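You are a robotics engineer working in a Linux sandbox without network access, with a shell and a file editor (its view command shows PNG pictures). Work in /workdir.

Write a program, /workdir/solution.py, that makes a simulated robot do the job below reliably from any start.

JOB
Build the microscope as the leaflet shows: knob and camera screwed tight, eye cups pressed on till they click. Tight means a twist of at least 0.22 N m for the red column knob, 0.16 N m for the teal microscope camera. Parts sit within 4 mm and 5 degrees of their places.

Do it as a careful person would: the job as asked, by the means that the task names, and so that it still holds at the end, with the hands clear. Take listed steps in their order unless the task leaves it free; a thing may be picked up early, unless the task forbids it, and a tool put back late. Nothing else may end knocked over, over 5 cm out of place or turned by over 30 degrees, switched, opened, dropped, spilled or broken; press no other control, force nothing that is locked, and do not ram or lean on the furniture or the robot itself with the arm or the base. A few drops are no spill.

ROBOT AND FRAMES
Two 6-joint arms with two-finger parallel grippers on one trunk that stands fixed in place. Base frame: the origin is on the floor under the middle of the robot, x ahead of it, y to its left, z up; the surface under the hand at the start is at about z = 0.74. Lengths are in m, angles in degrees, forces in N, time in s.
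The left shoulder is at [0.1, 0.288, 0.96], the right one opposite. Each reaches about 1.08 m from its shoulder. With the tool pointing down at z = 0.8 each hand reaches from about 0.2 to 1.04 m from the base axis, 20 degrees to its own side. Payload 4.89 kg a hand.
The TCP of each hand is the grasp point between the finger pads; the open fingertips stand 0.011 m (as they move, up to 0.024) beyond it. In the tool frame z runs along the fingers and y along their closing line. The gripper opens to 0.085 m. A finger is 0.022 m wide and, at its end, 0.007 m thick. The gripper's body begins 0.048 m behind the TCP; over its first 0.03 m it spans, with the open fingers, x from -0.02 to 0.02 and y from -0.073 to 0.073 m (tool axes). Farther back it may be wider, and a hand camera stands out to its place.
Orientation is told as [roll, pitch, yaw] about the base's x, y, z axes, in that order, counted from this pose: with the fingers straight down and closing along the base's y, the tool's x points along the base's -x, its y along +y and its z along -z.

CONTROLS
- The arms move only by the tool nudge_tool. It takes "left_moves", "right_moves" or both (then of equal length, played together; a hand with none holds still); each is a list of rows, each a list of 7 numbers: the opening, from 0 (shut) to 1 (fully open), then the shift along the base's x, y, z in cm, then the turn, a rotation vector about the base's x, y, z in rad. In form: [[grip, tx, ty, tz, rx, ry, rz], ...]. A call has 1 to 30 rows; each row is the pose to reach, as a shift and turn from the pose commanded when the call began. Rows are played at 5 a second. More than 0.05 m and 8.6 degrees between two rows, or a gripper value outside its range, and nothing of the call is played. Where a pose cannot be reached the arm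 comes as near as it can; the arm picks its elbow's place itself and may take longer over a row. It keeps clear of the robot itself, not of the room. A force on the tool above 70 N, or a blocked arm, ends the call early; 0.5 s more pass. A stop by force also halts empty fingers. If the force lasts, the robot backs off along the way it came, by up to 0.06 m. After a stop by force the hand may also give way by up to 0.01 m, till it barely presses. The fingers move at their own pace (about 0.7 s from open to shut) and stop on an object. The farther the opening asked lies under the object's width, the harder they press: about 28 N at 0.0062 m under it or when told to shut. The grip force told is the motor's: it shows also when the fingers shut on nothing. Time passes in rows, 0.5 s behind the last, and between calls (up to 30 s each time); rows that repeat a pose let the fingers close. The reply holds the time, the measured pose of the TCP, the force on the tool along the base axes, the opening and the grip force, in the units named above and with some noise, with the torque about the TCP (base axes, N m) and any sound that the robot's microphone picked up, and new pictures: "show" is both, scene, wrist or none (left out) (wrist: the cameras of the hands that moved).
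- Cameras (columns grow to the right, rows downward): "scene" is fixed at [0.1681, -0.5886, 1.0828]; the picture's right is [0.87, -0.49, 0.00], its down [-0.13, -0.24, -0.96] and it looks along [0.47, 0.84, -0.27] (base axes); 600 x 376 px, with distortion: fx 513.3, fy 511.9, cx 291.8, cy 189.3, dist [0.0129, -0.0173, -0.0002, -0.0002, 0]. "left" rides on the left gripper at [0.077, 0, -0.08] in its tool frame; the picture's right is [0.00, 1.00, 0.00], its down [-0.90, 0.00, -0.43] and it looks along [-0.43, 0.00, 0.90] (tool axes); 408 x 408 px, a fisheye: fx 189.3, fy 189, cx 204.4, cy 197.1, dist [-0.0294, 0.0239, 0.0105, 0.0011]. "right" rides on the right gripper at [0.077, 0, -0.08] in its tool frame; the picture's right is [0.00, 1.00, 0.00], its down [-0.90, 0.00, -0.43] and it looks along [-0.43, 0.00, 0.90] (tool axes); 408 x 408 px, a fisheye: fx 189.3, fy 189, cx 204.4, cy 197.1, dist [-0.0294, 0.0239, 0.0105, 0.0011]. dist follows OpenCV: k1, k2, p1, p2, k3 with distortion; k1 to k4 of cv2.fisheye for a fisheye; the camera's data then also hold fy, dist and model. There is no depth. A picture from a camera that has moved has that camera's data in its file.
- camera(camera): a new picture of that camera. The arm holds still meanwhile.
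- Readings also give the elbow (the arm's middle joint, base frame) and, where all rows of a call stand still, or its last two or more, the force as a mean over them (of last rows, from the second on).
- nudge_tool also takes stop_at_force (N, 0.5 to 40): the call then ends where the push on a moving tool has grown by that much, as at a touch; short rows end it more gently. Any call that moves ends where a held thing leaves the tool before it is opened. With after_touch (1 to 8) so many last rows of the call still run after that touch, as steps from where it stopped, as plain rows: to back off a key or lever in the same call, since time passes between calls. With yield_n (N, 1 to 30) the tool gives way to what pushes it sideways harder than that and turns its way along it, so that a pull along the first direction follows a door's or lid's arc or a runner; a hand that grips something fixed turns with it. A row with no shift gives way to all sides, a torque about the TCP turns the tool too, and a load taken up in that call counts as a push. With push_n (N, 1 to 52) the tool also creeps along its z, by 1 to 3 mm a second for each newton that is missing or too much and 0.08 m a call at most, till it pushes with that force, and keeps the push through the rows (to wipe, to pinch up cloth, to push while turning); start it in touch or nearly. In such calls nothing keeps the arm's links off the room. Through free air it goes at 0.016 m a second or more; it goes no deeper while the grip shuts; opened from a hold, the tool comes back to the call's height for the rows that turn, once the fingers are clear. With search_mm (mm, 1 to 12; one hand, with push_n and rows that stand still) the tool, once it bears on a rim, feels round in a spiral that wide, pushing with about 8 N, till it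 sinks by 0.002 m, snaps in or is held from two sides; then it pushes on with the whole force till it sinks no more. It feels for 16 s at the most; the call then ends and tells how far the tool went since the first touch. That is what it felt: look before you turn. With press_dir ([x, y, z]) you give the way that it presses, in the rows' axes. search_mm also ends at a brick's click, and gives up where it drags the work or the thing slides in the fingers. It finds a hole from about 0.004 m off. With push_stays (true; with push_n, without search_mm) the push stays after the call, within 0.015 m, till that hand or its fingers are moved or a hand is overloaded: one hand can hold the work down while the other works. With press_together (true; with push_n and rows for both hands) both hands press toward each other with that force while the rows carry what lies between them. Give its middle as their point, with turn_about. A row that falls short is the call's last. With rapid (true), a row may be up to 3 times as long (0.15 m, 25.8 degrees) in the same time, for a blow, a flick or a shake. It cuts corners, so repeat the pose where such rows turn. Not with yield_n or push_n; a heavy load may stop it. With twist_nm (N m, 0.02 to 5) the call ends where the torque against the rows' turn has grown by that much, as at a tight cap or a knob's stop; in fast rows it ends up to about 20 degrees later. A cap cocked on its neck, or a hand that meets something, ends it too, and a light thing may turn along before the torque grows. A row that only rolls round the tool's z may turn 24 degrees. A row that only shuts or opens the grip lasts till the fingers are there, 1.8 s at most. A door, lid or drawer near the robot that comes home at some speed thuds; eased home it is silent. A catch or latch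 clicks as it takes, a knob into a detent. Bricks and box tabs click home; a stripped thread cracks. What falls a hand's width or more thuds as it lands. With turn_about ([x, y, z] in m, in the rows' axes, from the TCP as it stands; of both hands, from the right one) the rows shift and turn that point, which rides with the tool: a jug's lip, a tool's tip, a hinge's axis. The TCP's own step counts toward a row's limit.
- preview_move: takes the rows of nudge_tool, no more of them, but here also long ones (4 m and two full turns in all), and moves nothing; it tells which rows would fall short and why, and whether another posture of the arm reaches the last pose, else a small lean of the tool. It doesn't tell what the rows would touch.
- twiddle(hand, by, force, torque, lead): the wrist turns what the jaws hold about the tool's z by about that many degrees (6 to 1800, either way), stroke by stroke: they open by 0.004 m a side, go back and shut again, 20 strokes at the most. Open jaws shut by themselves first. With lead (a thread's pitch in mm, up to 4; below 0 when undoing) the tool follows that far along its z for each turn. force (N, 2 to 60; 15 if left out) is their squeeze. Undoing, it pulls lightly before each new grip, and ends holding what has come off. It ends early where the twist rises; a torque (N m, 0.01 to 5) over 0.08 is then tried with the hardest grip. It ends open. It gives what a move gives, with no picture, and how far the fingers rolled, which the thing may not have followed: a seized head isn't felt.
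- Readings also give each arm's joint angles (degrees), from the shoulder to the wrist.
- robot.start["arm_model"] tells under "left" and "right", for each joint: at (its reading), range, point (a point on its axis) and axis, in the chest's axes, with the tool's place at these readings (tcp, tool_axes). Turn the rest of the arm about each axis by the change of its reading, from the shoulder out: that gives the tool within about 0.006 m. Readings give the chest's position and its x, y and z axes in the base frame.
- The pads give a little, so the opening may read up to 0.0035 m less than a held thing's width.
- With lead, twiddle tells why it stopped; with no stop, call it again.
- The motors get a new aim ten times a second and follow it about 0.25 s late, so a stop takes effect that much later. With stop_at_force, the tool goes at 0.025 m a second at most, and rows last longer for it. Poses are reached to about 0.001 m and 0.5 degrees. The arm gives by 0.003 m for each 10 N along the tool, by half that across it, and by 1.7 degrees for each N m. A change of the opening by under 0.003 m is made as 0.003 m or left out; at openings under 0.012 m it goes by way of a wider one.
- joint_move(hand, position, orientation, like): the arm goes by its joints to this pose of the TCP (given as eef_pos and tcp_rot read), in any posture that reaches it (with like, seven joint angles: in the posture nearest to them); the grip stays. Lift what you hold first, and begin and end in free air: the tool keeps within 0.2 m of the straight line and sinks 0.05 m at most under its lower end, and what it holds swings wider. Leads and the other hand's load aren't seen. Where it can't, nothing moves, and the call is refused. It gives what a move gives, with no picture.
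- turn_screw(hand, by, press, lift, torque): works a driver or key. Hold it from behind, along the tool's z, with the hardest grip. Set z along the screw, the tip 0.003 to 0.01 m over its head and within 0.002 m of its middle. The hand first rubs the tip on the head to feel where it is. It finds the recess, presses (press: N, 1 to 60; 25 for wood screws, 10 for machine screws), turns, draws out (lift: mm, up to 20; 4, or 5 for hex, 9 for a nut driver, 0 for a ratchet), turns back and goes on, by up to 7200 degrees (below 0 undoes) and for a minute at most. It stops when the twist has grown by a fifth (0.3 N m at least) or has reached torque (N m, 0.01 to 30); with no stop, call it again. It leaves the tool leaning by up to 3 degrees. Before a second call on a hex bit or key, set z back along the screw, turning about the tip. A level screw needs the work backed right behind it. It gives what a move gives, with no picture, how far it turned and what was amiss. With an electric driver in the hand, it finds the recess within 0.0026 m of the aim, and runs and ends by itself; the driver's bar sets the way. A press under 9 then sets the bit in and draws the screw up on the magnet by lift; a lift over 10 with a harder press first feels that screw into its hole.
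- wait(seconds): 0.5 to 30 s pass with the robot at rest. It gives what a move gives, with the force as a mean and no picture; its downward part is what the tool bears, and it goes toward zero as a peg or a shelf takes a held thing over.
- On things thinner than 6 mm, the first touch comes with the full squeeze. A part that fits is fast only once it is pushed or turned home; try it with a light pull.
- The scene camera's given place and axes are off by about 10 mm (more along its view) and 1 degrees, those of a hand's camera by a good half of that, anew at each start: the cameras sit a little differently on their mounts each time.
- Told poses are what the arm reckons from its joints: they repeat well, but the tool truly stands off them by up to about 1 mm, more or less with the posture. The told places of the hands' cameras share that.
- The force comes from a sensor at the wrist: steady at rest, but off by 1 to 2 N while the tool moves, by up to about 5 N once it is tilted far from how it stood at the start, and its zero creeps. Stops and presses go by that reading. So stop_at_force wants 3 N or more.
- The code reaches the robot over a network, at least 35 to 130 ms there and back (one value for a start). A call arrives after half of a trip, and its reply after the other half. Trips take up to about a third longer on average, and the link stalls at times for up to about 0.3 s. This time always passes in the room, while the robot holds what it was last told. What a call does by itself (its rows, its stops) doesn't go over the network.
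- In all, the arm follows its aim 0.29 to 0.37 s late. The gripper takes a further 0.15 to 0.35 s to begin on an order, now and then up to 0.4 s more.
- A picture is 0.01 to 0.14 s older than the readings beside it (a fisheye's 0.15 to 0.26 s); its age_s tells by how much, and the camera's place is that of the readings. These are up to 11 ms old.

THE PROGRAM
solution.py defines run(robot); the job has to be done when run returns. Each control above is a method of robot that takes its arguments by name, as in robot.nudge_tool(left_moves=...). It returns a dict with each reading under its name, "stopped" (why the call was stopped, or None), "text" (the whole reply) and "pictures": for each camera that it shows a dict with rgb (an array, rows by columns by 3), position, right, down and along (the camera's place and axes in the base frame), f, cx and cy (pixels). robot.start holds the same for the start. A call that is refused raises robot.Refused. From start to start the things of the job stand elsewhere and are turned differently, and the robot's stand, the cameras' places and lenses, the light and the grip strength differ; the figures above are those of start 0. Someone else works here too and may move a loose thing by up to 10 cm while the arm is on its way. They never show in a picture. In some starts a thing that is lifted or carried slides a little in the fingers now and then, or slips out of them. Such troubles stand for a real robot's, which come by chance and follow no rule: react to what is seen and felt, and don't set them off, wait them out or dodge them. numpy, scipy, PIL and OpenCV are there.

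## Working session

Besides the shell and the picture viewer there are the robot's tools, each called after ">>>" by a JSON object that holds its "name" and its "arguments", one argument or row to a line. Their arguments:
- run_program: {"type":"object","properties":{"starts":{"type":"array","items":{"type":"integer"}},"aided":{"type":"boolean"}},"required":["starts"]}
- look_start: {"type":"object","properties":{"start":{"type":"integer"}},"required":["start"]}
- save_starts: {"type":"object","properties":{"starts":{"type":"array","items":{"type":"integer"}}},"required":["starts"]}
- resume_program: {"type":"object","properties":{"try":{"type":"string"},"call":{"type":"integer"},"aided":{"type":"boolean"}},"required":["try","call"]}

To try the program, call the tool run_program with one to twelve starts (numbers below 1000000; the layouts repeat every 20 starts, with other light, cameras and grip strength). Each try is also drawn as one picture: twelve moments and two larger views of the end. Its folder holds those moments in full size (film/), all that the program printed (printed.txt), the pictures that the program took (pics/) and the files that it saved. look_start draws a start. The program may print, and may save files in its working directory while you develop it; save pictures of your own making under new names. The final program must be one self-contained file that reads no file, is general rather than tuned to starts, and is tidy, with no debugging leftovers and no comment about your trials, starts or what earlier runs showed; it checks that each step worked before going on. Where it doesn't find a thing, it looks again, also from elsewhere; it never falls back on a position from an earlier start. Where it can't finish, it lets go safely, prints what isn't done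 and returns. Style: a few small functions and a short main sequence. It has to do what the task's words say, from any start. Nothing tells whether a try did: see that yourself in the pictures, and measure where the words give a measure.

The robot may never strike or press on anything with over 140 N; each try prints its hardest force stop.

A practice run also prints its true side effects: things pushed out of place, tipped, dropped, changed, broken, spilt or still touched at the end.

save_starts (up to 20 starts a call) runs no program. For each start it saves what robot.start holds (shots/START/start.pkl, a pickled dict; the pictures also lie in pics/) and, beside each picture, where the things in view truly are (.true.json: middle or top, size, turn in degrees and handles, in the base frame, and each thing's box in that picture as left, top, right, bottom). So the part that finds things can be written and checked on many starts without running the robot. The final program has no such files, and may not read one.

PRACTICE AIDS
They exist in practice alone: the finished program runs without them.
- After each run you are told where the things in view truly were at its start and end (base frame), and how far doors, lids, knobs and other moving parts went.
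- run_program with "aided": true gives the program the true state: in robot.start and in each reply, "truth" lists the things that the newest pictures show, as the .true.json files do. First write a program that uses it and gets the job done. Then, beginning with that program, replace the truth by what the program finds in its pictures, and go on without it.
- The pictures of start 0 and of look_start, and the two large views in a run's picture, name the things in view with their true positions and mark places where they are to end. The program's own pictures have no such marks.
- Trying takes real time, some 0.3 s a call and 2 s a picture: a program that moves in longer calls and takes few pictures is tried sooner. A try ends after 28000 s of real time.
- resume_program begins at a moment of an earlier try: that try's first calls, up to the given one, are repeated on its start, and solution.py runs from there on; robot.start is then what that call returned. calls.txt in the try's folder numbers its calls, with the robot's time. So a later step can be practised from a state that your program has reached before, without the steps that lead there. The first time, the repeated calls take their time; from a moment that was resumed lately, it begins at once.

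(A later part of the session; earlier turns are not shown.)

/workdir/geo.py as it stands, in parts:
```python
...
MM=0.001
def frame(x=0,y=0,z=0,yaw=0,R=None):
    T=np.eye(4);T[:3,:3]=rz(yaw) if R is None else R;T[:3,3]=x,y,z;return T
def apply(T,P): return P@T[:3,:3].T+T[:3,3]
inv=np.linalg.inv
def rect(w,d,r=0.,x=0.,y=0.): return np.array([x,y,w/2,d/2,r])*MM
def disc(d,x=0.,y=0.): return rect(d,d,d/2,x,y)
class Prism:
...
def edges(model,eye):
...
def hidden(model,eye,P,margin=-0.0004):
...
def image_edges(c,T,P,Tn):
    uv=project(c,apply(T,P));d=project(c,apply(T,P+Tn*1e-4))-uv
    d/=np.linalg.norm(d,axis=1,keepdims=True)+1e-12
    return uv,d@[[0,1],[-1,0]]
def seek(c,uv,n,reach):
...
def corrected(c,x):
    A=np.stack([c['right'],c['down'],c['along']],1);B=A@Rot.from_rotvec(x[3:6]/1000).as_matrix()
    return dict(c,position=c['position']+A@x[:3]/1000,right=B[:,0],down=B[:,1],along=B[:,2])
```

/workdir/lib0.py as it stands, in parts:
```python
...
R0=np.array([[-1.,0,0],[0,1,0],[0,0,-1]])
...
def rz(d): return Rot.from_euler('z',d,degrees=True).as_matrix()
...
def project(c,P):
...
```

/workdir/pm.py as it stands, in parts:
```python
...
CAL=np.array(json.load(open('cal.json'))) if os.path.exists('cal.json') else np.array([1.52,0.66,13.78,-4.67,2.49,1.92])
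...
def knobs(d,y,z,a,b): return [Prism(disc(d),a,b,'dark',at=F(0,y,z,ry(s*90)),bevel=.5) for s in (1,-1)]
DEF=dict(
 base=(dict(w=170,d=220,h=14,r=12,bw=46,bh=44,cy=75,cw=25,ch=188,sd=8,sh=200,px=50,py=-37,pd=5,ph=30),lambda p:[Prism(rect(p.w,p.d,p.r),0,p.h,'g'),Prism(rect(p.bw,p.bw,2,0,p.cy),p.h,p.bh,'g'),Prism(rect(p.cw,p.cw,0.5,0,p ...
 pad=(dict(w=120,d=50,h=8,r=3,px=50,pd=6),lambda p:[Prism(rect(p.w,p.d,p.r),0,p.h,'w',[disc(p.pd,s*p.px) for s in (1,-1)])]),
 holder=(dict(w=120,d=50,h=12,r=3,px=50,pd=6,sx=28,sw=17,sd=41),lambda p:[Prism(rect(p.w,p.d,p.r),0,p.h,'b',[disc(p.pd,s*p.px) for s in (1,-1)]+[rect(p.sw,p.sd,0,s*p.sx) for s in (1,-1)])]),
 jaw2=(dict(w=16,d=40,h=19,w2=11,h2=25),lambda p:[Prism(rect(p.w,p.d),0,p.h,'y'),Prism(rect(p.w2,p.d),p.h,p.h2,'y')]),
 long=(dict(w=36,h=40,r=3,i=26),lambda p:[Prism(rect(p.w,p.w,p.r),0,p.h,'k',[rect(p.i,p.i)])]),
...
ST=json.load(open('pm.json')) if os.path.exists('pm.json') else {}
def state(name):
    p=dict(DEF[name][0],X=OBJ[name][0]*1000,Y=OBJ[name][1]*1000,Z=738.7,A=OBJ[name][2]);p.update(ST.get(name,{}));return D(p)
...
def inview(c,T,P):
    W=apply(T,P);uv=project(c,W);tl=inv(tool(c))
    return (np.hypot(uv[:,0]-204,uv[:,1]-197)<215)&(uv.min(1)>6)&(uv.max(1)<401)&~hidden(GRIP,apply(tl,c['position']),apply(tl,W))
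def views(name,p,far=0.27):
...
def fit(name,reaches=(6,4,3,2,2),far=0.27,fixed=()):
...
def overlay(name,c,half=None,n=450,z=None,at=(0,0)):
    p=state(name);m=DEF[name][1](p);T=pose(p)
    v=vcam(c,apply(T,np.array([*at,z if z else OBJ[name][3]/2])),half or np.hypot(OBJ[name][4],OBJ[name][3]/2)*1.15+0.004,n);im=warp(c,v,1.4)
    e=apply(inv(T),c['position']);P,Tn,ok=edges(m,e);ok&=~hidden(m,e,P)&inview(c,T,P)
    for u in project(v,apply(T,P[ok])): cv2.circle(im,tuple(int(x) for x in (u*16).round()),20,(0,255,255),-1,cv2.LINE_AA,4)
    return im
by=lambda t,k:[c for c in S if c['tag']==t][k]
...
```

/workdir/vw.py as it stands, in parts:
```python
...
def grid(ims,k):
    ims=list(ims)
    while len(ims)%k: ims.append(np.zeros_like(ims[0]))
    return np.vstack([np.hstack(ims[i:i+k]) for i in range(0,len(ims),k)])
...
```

View /workdir/v/t1.png

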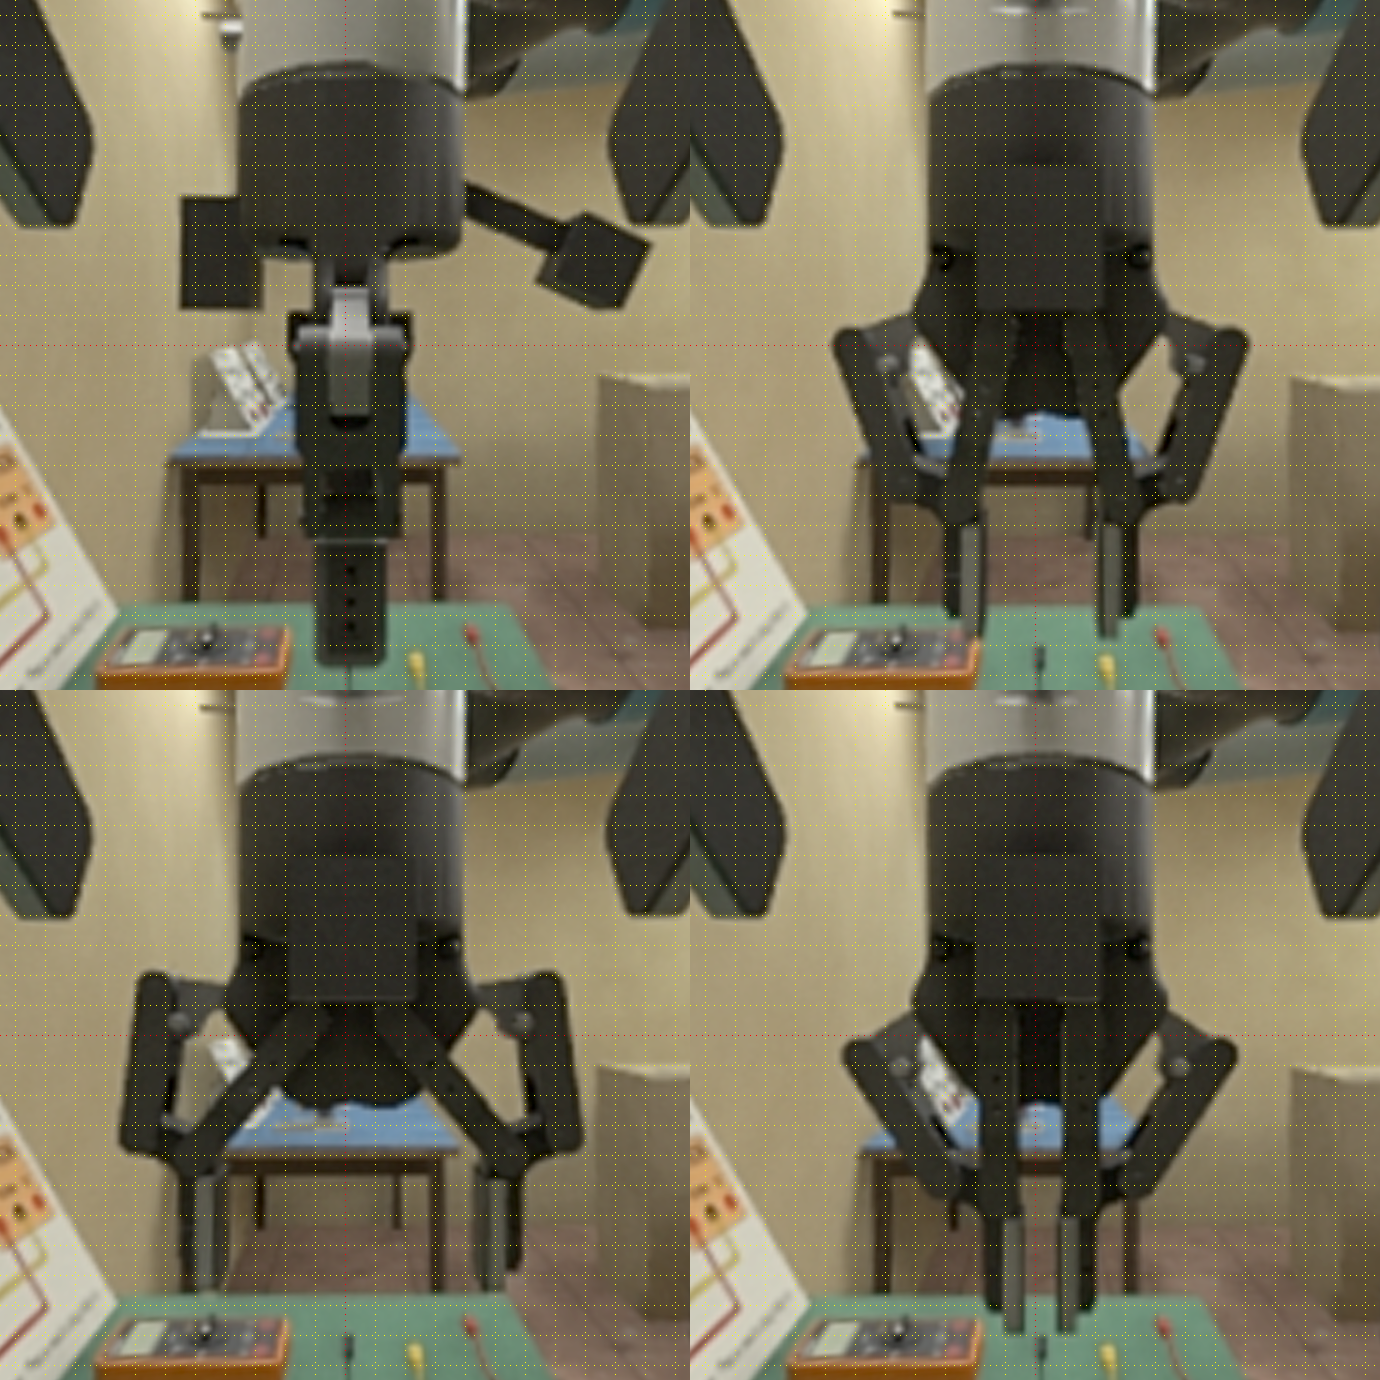

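View /workdir/v/t.png

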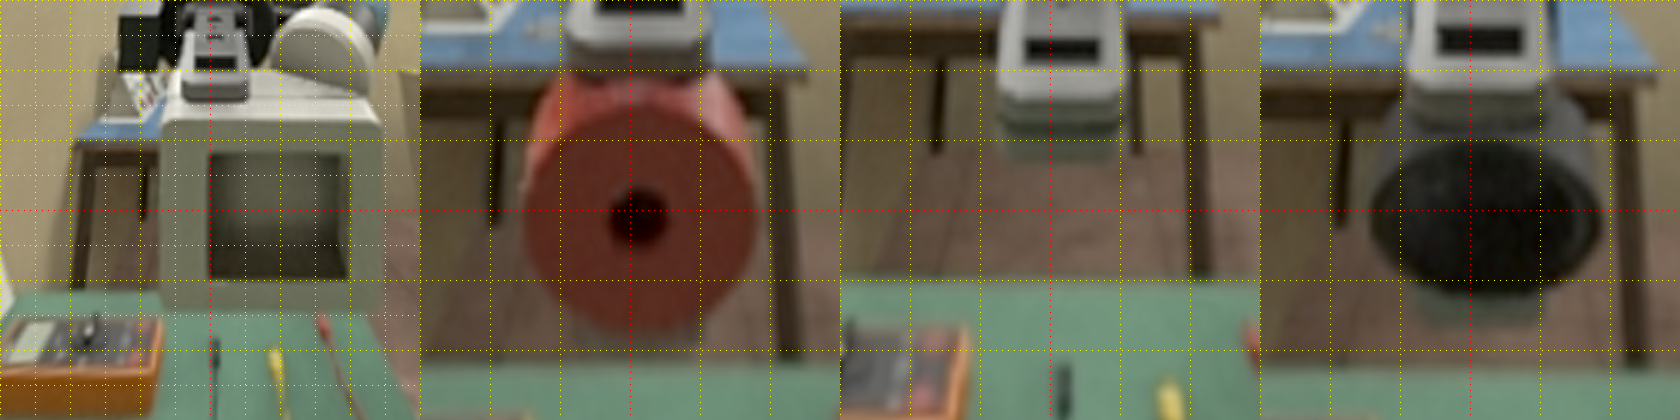

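```bash
cd /workdir; export OMP_NUM_THREADS=1 OPENBLAS_NUM_THREADS=1; grep -v -E "^(left|chest|right_(elbow|joint|tcp))" runs/006_start118/printed.txt | head -24 | cut -c1-400; grep stopped runs/006_start118/printed.txt | cut -c1-300
cat > fit3.py <<'E'
from pm import *
import pm
DEF['zoom']=(dict(DEF['zoom'][0],bd=39,pd=44),lambda p:[Prism(rect(p.w,p.d,3),p.z1,p.z2,'w',bevel=p.bev),Prism(rect(p.bw,p.bd),p.z2,p.z3,'m'),Prism(rect(p.pw,p.pd),p.z0,p.z1,'k'),Prism(disc(p.nd),0,p.z0,'k')]+knobs(p.kd,0,p.kz,p.w/2,p.kx)+[Prism(disc(p.ld,s*p.lx),p.z3,p.z3,'b') for s in(1,-1)])
p=state('zoom');p.update(bd=40,bw=36.5,z2=74,bev=.8,z1=33);ST['zoom']=p
fit('zoom',(3,2,2,1.5),0.2,fixed=('Z',))
c=[corrected(c,CAL) for c in pickle.load(open('runs/006_start118/shots.pkl','rb')) if c['tag']=='head'][0]
hp=state('head');Tt=frame(*c['other'][0],R=c['other'][1])
T0=Tt@inv(frame(0.691,0.077,0.767,R=rz(2)@R0))@frame(0.668,0.0757,0.74,-87.9)
def mod(x):
    m=DEF['head'][1](hp);m[0]=Prism(rect(55.8,63.9,3,0,7.2),10,29,'w',bevel=.5)
    return m+[Prism(rect(55.8,63.9,3,0,7.2),0,10,'w',[rect(x[6],x[7],0,0,x[8])])]
def TT(x): return T0@frame(*x[:3]*MM,R=Rot.from_rotvec(np.radians(x[3:6])).as_matrix())
x=np.r_[np.zeros(6),38,40.5,5.5]
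for reach in (6,4,3,2,2):
    T=TT(x);e=apply(inv(T),c['position']);m=mod(x);P,Tn,ok=edges(m,e);ok&=~hidden(m,e,P)
    uv,n=image_edges(c,T,P[ok],Tn[ok]);off,g=seek(c,uv,n,reach);q=uv+n*off[:,None];w=np.clip((g-3)/12,0,1)
    def f(y):
        try: return np.r_[((project(c,apply(TT(y),edges(mod(y),e)[0][ok]))-q)*n).sum(1)*w,y[:6]*0.1]
        except IndexError: return np.full(len(w)+6,9.)
    x=least_squares(f,x,loss='cauchy',f_scale=reach/5).x
print(x.round(2))
E
python3 fit3.py
```

```text
head time: 27.4
right_eef_pos: [0.6914, 0.0769, 0.7676]
right_ft_force: [-0.3, -0.3, 1.2]
right_mean force: [-0.06, -0.01, 0.61]
right_torque: [-0.12, 0.07, 0.01]
right_gripper_width: 0.0561
right_grip_force: 36.3
right joints allow a turn about the tool's z of: [140.0, -200.0]
[0.5, -0.1, -3.2] [0.02, 0.0, 0.01] 0.0561
knob time: 52.0
right_eef_pos: [0.544, 0.0691, 0.7682]
right_ft_force: [0.0, -0.2, 0.5]
right_mean force: [-0.02, -0.26, 0.41]
right_torque: [0.01, 0.0, 0.0]
right_gripper_width: 0.0335
right_grip_force: 36.7
right joints allow a turn about the tool's z of: [140.0, -210.0]
[0.4, 0.8, -0.6] [-0.12, 0.05, -0.01] 0.0335
cam time: 74.8
right_eef_pos: [0.5287, 0.0303, 0.8969]
right_ft_force: [-0.2, -0.5, 0.4]
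right_mean force: [-0.06, -0.34, 0.42]
right_torque: [0.08, -0.04, 0.0]
right_gripper_width: 0.0
zoom 16 med 0.28 w=52.0 d=56.1 z1=32.7 z2=74.3 z3=83.9 bw=35.8 pw=43.6 z0=14.3 nd=36.3 kd=24.6 kz=54.3 kx=34.4 bev=0.7 lx=9.1 ld=14.0 bd=39.7 pd=47.6 X=584.3 Y=212.7 Z=738.5 A=-18.4
[ 3.500e-01 -3.100e-01 -2.400e-01  6.000e-02 -1.000e-02  3.000e-02
  3.798e+01  4.049e+01  5.360e+00]
```

```bash
cd /workdir; export OMP_NUM_THREADS=1 OPENBLAS_NUM_THREADS=1; cat > fit4.py <<'E'
from pm import *
DEF['arm']=(dict(DEF['arm'][0],hd=48.5,j=25.5),lambda p:[Prism(rect(p.w,p.d,p.r),0,p.h,'w',[rect(p.hw,p.hd,0,0,p.hy),rect(p.i,p.j,0,0,p.cy)]),Prism(rect(p.bw,p.y1-p.y0,4,0,(p.y0+p.y1)/2),p.h,p.bh,'w',[rect(p.i,p.j,0,0,p.cy)])]+knobs(p.kd,p.ky,p.kz,p.bw/2,p.kx))
p=state('arm');p.update(hy=-50,kd=28);ST['arm']=p;fit('arm',(3,2,2,1.5),0.22,fixed=('Z',))
for n in('long','short'):
    DEF[n]=(dict(DEF[n][0],d=35.8,j=25.7),lambda p:[Prism(rect(p.w,p.d,p.r),0,p.h,'k',[rect(p.i,p.j)])]);fit(n,(3,2,2,1.5),0.2,fixed=('Z',))
DEF['base']=(dict(DEF['base'][0],cd=24.5,bd=49,bev=.8,by=75),lambda p:[Prism(rect(p.w,p.d,p.r),0,p.h,'g',bevel=p.bev),Prism(rect(p.bw,p.bd,2,0,p.by),p.h,p.bh,'g'),Prism(rect(p.cw,p.cd,0.5,0,p.cy),p.bh,p.ch,'m'),Prism(disc(p.sd,0,p.cy),p.ch,p.sh,'m')]+[Prism(disc(p.pd,s*p.px,p.py),p.h,p.ph,'m') for s in(1,-1)])
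p=state('base');p.update(w=169.8,d=219.8,h=18);ST['base']=p;fit('base',(3,2,2,1.5),0.3,fixed=('Z',))
DEF['ring']=(dict(DEF['ring'][0],d=39.6,j=25.3),lambda p:[Prism(rect(p.w,p.d,3,0,p.sy),0,p.h,'k',[rect(p.i,p.j,0,0,p.sy)]),Prism(disc(p.D,0,p.ry),0,p.rh,'k',[disc(p.Di,0,p.ry)]),Prism(rect(p.bw,64,0,0,17),0,p.bh,'k'),Prism(disc(8,0,p.dy),p.bh,p.bh,'r')])
fit('ring',(3,2,2,1.5),0.3,fixed=('Z',))
DEF['cam']=(dict(DEF['cam'][0],dd=37.6),lambda p:[Prism(rect(p.w,p.dd,2),p.z0,p.z1,'t',bevel=p.bev),Prism(disc(p.d),0,p.z0,'k'),Prism(rect(p.uw,p.ud),p.z1,p.z1,'k')]);fit('cam',(3,2,2,1.5),0.2,fixed=('Z',))
DEF['eye1']=(dict(DEF['eye1'][0],b0=32,b1=34),lambda p:[Prism(disc(p.d0),0,p.z0,'m'),Prism(disc(p.d1),p.z0,p.b0,'k'),Prism(disc(p.d1),p.b1,p.z1,'k'),Prism(disc(p.d2),p.z1,p.z2,'k'),Prism(disc(p.ld),p.z2,p.z2,'b')])
p=state('eye1');p.update(z1=39,d2=26.5);ST['eye1']=p;fit('eye1',(2,2,1.5),0.16,fixed=('Z',))
cv2.imwrite('v/t.png',grid([overlay('eye1',by('eye1',1),n=400),overlay('eye1',by('eye1',2),n=400),overlay('adapter',by('adapter',0),n=400),overlay('jaw2',by('jaw2',2),n=400)],4))
E
python3 fit4.py
```

```text
arm 8 med 0.19 w=55.8 d=164.0 h=17.9 r=4.2 hw=44.7 hy=-49.9 cy=60.0 i=25.5 bw=44.0 y0=8.1 y1=81.9 bh=49.9 kd=28.6 ky=26.0 kz=34.0 kx=36.3 hd=48.7 j=25.5 X=657.8 Y=595.5 Z=738.5 A=79.9
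long 10 med 0.21 w=35.8 h=39.9 r=2.8 i=25.7 d=35.5 j=25.7 X=475.8 Y=264.6 Z=738.5 A=158.4
short 8 med 0.21 w=35.8 h=21.8 r=3.2 i=25.7 d=35.9 j=25.8 X=411.9 Y=65.3 Z=738.5 A=169.1
base 23 med 0.26 w=170.3 d=220.3 h=18.2 r=14.7 bw=49.5 bh=47.8 cy=75.4 cw=24.3 ch=187.5 sd=5.6 sh=200.1 px=49.8 py=-34.5 pd=5.7 ph=34.9 cd=24.8 bd=49.3 bev=1.0 by=75.1 X=482.7 Y=398.2 Z=738.5 A=-91.8
ring 8 med 0.22 w=39.7 h=27.7 i=25.3 sy=63.1 ry=-46.7 D=72.0 Di=46.2 rh=11.3 bw=28.2 bh=9.0 dy=14.7 d=39.5 j=25.0 X=758.9 Y=742.1 Z=738.5 A=57.0
cam 16 med 0.3 w=37.6 z0=6.1 z1=38.1 d=31.2 bev=0.6 uw=6.0 ud=15.0 dd=37.4 X=492.5 Y=143.1 Z=738.5 A=-63.0
eye1 7 med 0.35 d0=21.9 z0=20.1 d1=29.7 z1=39.5 d2=25.8 z2=48.4 ld=18.0 b0=33.6 b1=33.6 X=696.6 Y=403.2 Z=738.5 A=146.0
```

View /workdir/v/t.png

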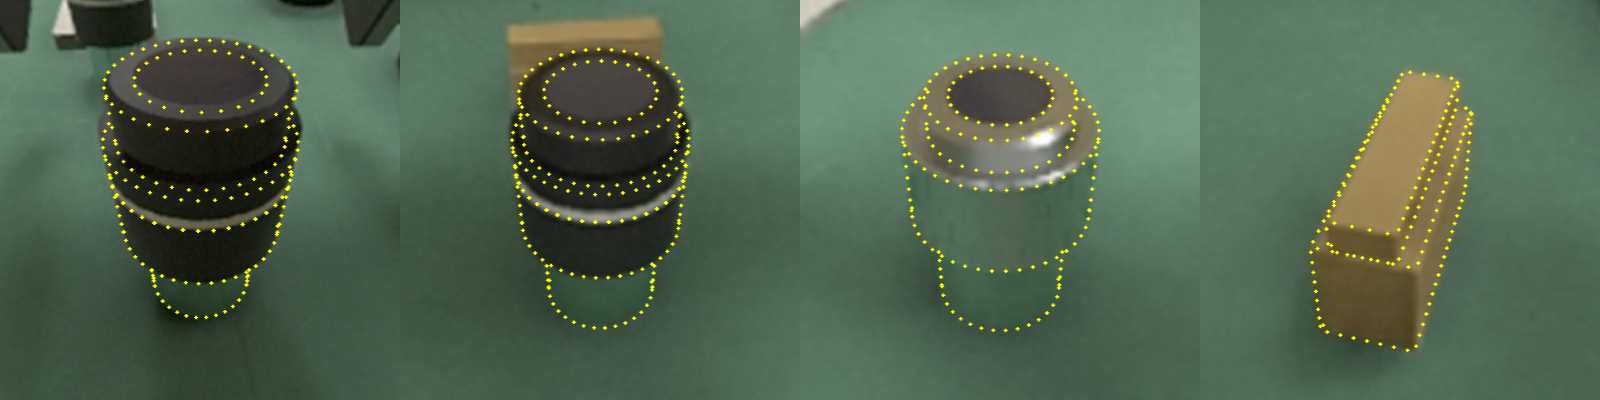

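```bash
cd /workdir; ls; ls runs; cat lib0.py; cat geo.py
```

```text
M.npy
ba.py
bench0.py
cal.json
cal2.py
fit3.py
fit4.py
geo.py
leaf.py
lib0.py
ortho.py
pics
pm.json
pm.py
runs
shots
solution.py
start0
t1.py
t2.py
t3.py
tr.py
v
vw.py
002_start12
004_start118
005_start118
006_start118
import numpy as np, cv2, pickle
from scipy.spatial.transform import Rotation as Rot
R0=np.array([[-1.,0,0],[0,1,0],[0,0,-1]])
CAM_P=np.array([0.077,0,-0.08])
def rz(d): return Rot.from_euler('z',d,degrees=True).as_matrix()
def ry(d): return Rot.from_euler('y',d,degrees=True).as_matrix()
def rx(d): return Rot.from_euler('x',d,degrees=True).as_matrix()
def project(c,P):
    P=np.asarray(P,float)-c['position']
    x=P@c['right'];y=P@c['down'];z=P@c['along'];k=c['dist']
    if c['model']=='fisheye':
        r=np.hypot(x,y)+1e-12;t=np.arctan2(r,z);t2=t*t
        s=t*(1+t2*(k[0]+t2*(k[1]+t2*(k[2]+t2*k[3]))))/r
        u,v=x*s,y*s
    else:
        x=x/z;y=y/z;r2=x*x+y*y;s=1+r2*(k[0]+r2*(k[1]+r2*k[4]))
        u=x*s+2*k[2]*x*y+k[3]*(r2+2*x*x);v=y*s+k[2]*(r2+2*y*y)+2*k[3]*x*y
    return np.stack([c['f']*u+c['cx'],c['fy']*v+c['cy']],-1)
def rays(c,uv):
    uv=np.asarray(uv,float);u=(uv[...,0]-c['cx'])/c['f'];v=(uv[...,1]-c['cy'])/c['fy'];k=c['dist']
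    if c['model']=='fisheye':
        d=np.hypot(u,v)+1e-12;t=d.copy()
        for _ in range(8):
            t2=t*t;t=t-(t*(1+t2*(k[0]+t2*(k[1]+t2*(k[2]+t2*k[3]))))-d)/(1+t2*(3*k[0]+t2*(5*k[1]+t2*(7*k[2]+9*t2*k[3]))))
        x,y,z=u/d*np.sin(t),v/d*np.sin(t),np.cos(t)
    else:
        x,y=u,v
        for _ in range(5):
            r2=x*x+y*y;s=1+r2*(k[0]+r2*k[1]);x,y=u/s,v/s
        z=np.ones_like(x)
    D=x[...,None]*c['right']+y[...,None]*c['down']+z[...,None]*c['along']
    return D/np.linalg.norm(D,axis=-1,keepdims=True)
def onplane(c,uv,z):
    D=rays(c,uv);return c['position']+D*((z-c['position'][2])/D[...,2])[...,None]
class Bot:
    def __init__(s,robot):
        s.r=robot;s.last=dict(robot.start);s.grip={h:min(1,s.last[h+'_gripper_width']/0.085) for h in('left','right')};s.shots=[]
    def pose(s,h):
        return np.array(s.last[h+'_eef_pos']),Rot.from_euler('xyz',s.last[h+'_tcp_rot'],degrees=True).as_matrix()@R0
    def call(s,name,**k):
        r=getattr(s.r,name)(**k);s.last.update(r);return r
    def move(s,h,p=None,R=None,grip=None,step=0.04,astep=8,hold=1,**k):
        p0,Ra=s.pose(h);p=p0 if p is None else np.array(p,float);R=Ra if R is None else R
        if grip is not None:s.grip[h]=grip
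        w=Rot.from_matrix(R@Ra.T).as_rotvec();d=p-p0
        n=int(max(1,np.ceil(np.linalg.norm(d)/step),np.ceil(np.degrees(np.linalg.norm(w))/astep)))
        if n+hold>30:
            f=0.5;s.move(h,p0+d*f,Rot.from_rotvec(w*f).as_matrix()@Ra,step=step,astep=astep,hold=0,**k);return s.move(h,p,R,step=step,astep=astep,hold=hold,**k)
        rows=[[s.grip[h],*(d*100*min(i,n)/n),*(w*min(i,n)/n)] for i in range(1,n+1+hold)]
        r=s.call('nudge_tool',**{h+'_moves':[[float(x) for x in q] for q in rows]},**k)
        if r['stopped']:print('stopped',r['stopped'])
        return r
    def shot(s,h,tag=''):
        r=s.r.camera(camera=h);c=r['pictures'][h]
        s.shots.append(dict(c,tag=tag,hand=h,pose=s.pose(h) if h!='scene' else None,truth=r.get('truth'),width=s.last.get(h+'_gripper_width')));return c
    def save(s): pickle.dump(s.shots,open('shots.pkl','wb'))
from lib0 import *
from scipy.optimize import least_squares
MM=0.001
def frame(x=0,y=0,z=0,yaw=0,R=None):
    T=np.eye(4);T[:3,:3]=rz(yaw) if R is None else R;T[:3,3]=x,y,z;return T
def apply(T,P): return P@T[:3,:3].T+T[:3,3]
inv=np.linalg.inv
def rect(w,d,r=0.,x=0.,y=0.): return np.array([x,y,w/2,d/2,r])*MM
def disc(d,x=0.,y=0.): return rect(d,d,d/2,x,y)
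class Prism:
    def __init__(s,outline,z0,z1,colour,holes=(),at=np.eye(4),bevel=0.):
        s.outline,s.z0,s.z1,s.colour,s.holes,s.at,s.bevel=outline,z0*MM,z1*MM,colour,holes,at,bevel*MM
ANG=np.arange(24)*np.pi/12;NORM=np.stack([np.cos(ANG),np.sin(ANG)],1)
def rim(o,step=0.00211):
    x,y,a,b,r=o;P=[];N=[]
    for k,n in enumerate(np.array([[1.,0],[0,1],[-1,0],[0,-1]])):
        t=np.array([-n[1],n[0]]);half=(b if k%2==0 else a)-r
        m=int(2*half/step)
        if m:
            s=(np.arange(m)+0.5)/m*2-1
            P.append(n*[a,b]+np.outer(s*half,t));N.append(np.tile(n,(m,1)))
        m=int(r*np.pi/2/step+0.3)
        if m:
            g=(np.arange(m)+0.5)/m*np.pi/2;q=np.outer(np.cos(g),n)+np.outer(np.sin(g),t)
            P.append((n+t)*[a-r,b-r]+q*r);N.append(q)
    return np.vstack(P)+[x,y],np.vstack(N)
def edges(model,eye):
    P=[];T=[];V=[];ID=[]
    for k,p in enumerate(model):
        e=apply(inv(p.at),eye);ps=[];ts=[];vs=[]
        for j,o in enumerate((p.outline,*p.holes)):
            q,n=rim(o);bv=p.bevel if j==0 else 0
            for z in ((p.z0+bv,p.z1-bv) if p.z1>p.z0 else (p.z1,)):
                ps.append(np.c_[q-bv*n,np.full(len(q),z)]);ts.append(np.c_[-n[:,1],n[:,0],np.zeros(len(q))]);vs.append(np.ones(len(q),bool))
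        x,y,a,b,r=p.outline;m=int((p.z1-p.z0)/0.00211)
        zs=p.z0+(np.arange(m)+0.5)/max(m,1)*(p.z1-p.z0)
        for sg in ([1,1],[1,-1],[-1,1],[-1,-1]):
            c=np.array([x,y])+np.multiply(sg,[a-r,b-r]);d=e[:2]-c
            for side in (1,-1):
                g=np.arctan2(d[1],d[0])+side*np.arccos(min(1,r/np.hypot(*d)));n=np.array([np.cos(g),np.sin(g)])
                ps.append(np.c_[np.tile(c+r*n,(m,1)),zs]);ts.append(np.tile([0,0,1.],(m,1)));vs.append(np.full(m,np.all(n*sg>0) and np.hypot(*d)>r))
        P.append(apply(p.at,np.vstack(ps)));T.append(np.vstack(ts)@p.at[:3,:3].T);V.append(np.concatenate(vs))
    return np.vstack(P),np.vstack(T),np.concatenate(V)
def span(o,e,D,grow):
    x,y,a,b,r=o;h=np.abs(NORM)@[a-r,b-r]+r+grow+NORM@([x,y]-e[:2])
    s=D[:,:2]@NORM.T;s[s==0]=1e-12;t=h/s
    return np.where(s<0,t,-np.inf).max(1),np.where(s>0,t,np.inf).min(1)
def hidden(model,eye,P,margin=-0.0004):
    H=np.zeros(len(P),bool)
    for p in model:
        grow=margin-p.bevel
        if p.z1-p.z0+2*grow<=0: continue
        A=inv(p.at);e=apply(A,eye);D=apply(A,P)-e;dz=D[:,2]+1e-12
        u,v=(p.z0-grow-e[2])/dz,(p.z1+grow-e[2])/dz
        t0,t1=span(p.outline,e,D,grow)
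        t0=np.maximum(np.maximum(t0,np.minimum(u,v)),0);t1=np.minimum(np.minimum(t1,np.maximum(u,v)),1)
        hit=t0<t1
        for o in p.holes:
            h0,h1=span(o,e,D,-grow);hit&=~((h0<=t0)&(h1>=t1))
        H|=hit
    return H
def image_edges(c,T,P,Tn):
    uv=project(c,apply(T,P));d=project(c,apply(T,P+Tn*1e-4))-uv
    d/=np.linalg.norm(d,axis=1,keepdims=True)+1e-12
    return uv,d@[[0,1],[-1,0]]
def seek(c,uv,n,reach):
    if 'img' not in c: c['img']=cv2.GaussianBlur(c['rgb'].astype(np.float32),(0,0),0.6)
    s=np.arange(-reach-1,reach+1.01,0.5);t=n@[[0,1],[-1,0]]
    prof=0
    for o in (-1,0,1):
        m=(uv[:,None]+n[:,None]*s[:,None]+o*t[:,None]).astype(np.float32)
        prof=prof+cv2.remap(c['img'],m[...,0],m[...,1],cv2.INTER_CUBIC)/3
    g=np.linalg.norm(prof[:,2:]-prof[:,:-2],axis=2);s=s[1:-1]
    a,b,d=g[:,:-2],g[:,1:-1],g[:,2:]
    sc=np.where((b>=a)&(b>d),b,0)*np.exp(-0.5*(s[1:-1]/reach*1.5)**2)
    k=sc.argmax(1);i=np.arange(len(k));a,b,d=a[i,k],b[i,k],d[i,k]
    off=s[1:-1][k]+0.25*(a-d)/np.minimum(a-2*b+d,-1e-6)
    return np.where(sc[i,k]>0,off,0),np.where(sc[i,k]>0,b,0)
def corrected(c,x):
    A=np.stack([c['right'],c['down'],c['along']],1);B=A@Rot.from_rotvec(x[3:6]/1000).as_matrix()
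    return dict(c,position=c['position']+A@x[:3]/1000,right=B[:,0],down=B[:,1],along=B[:,2])
```

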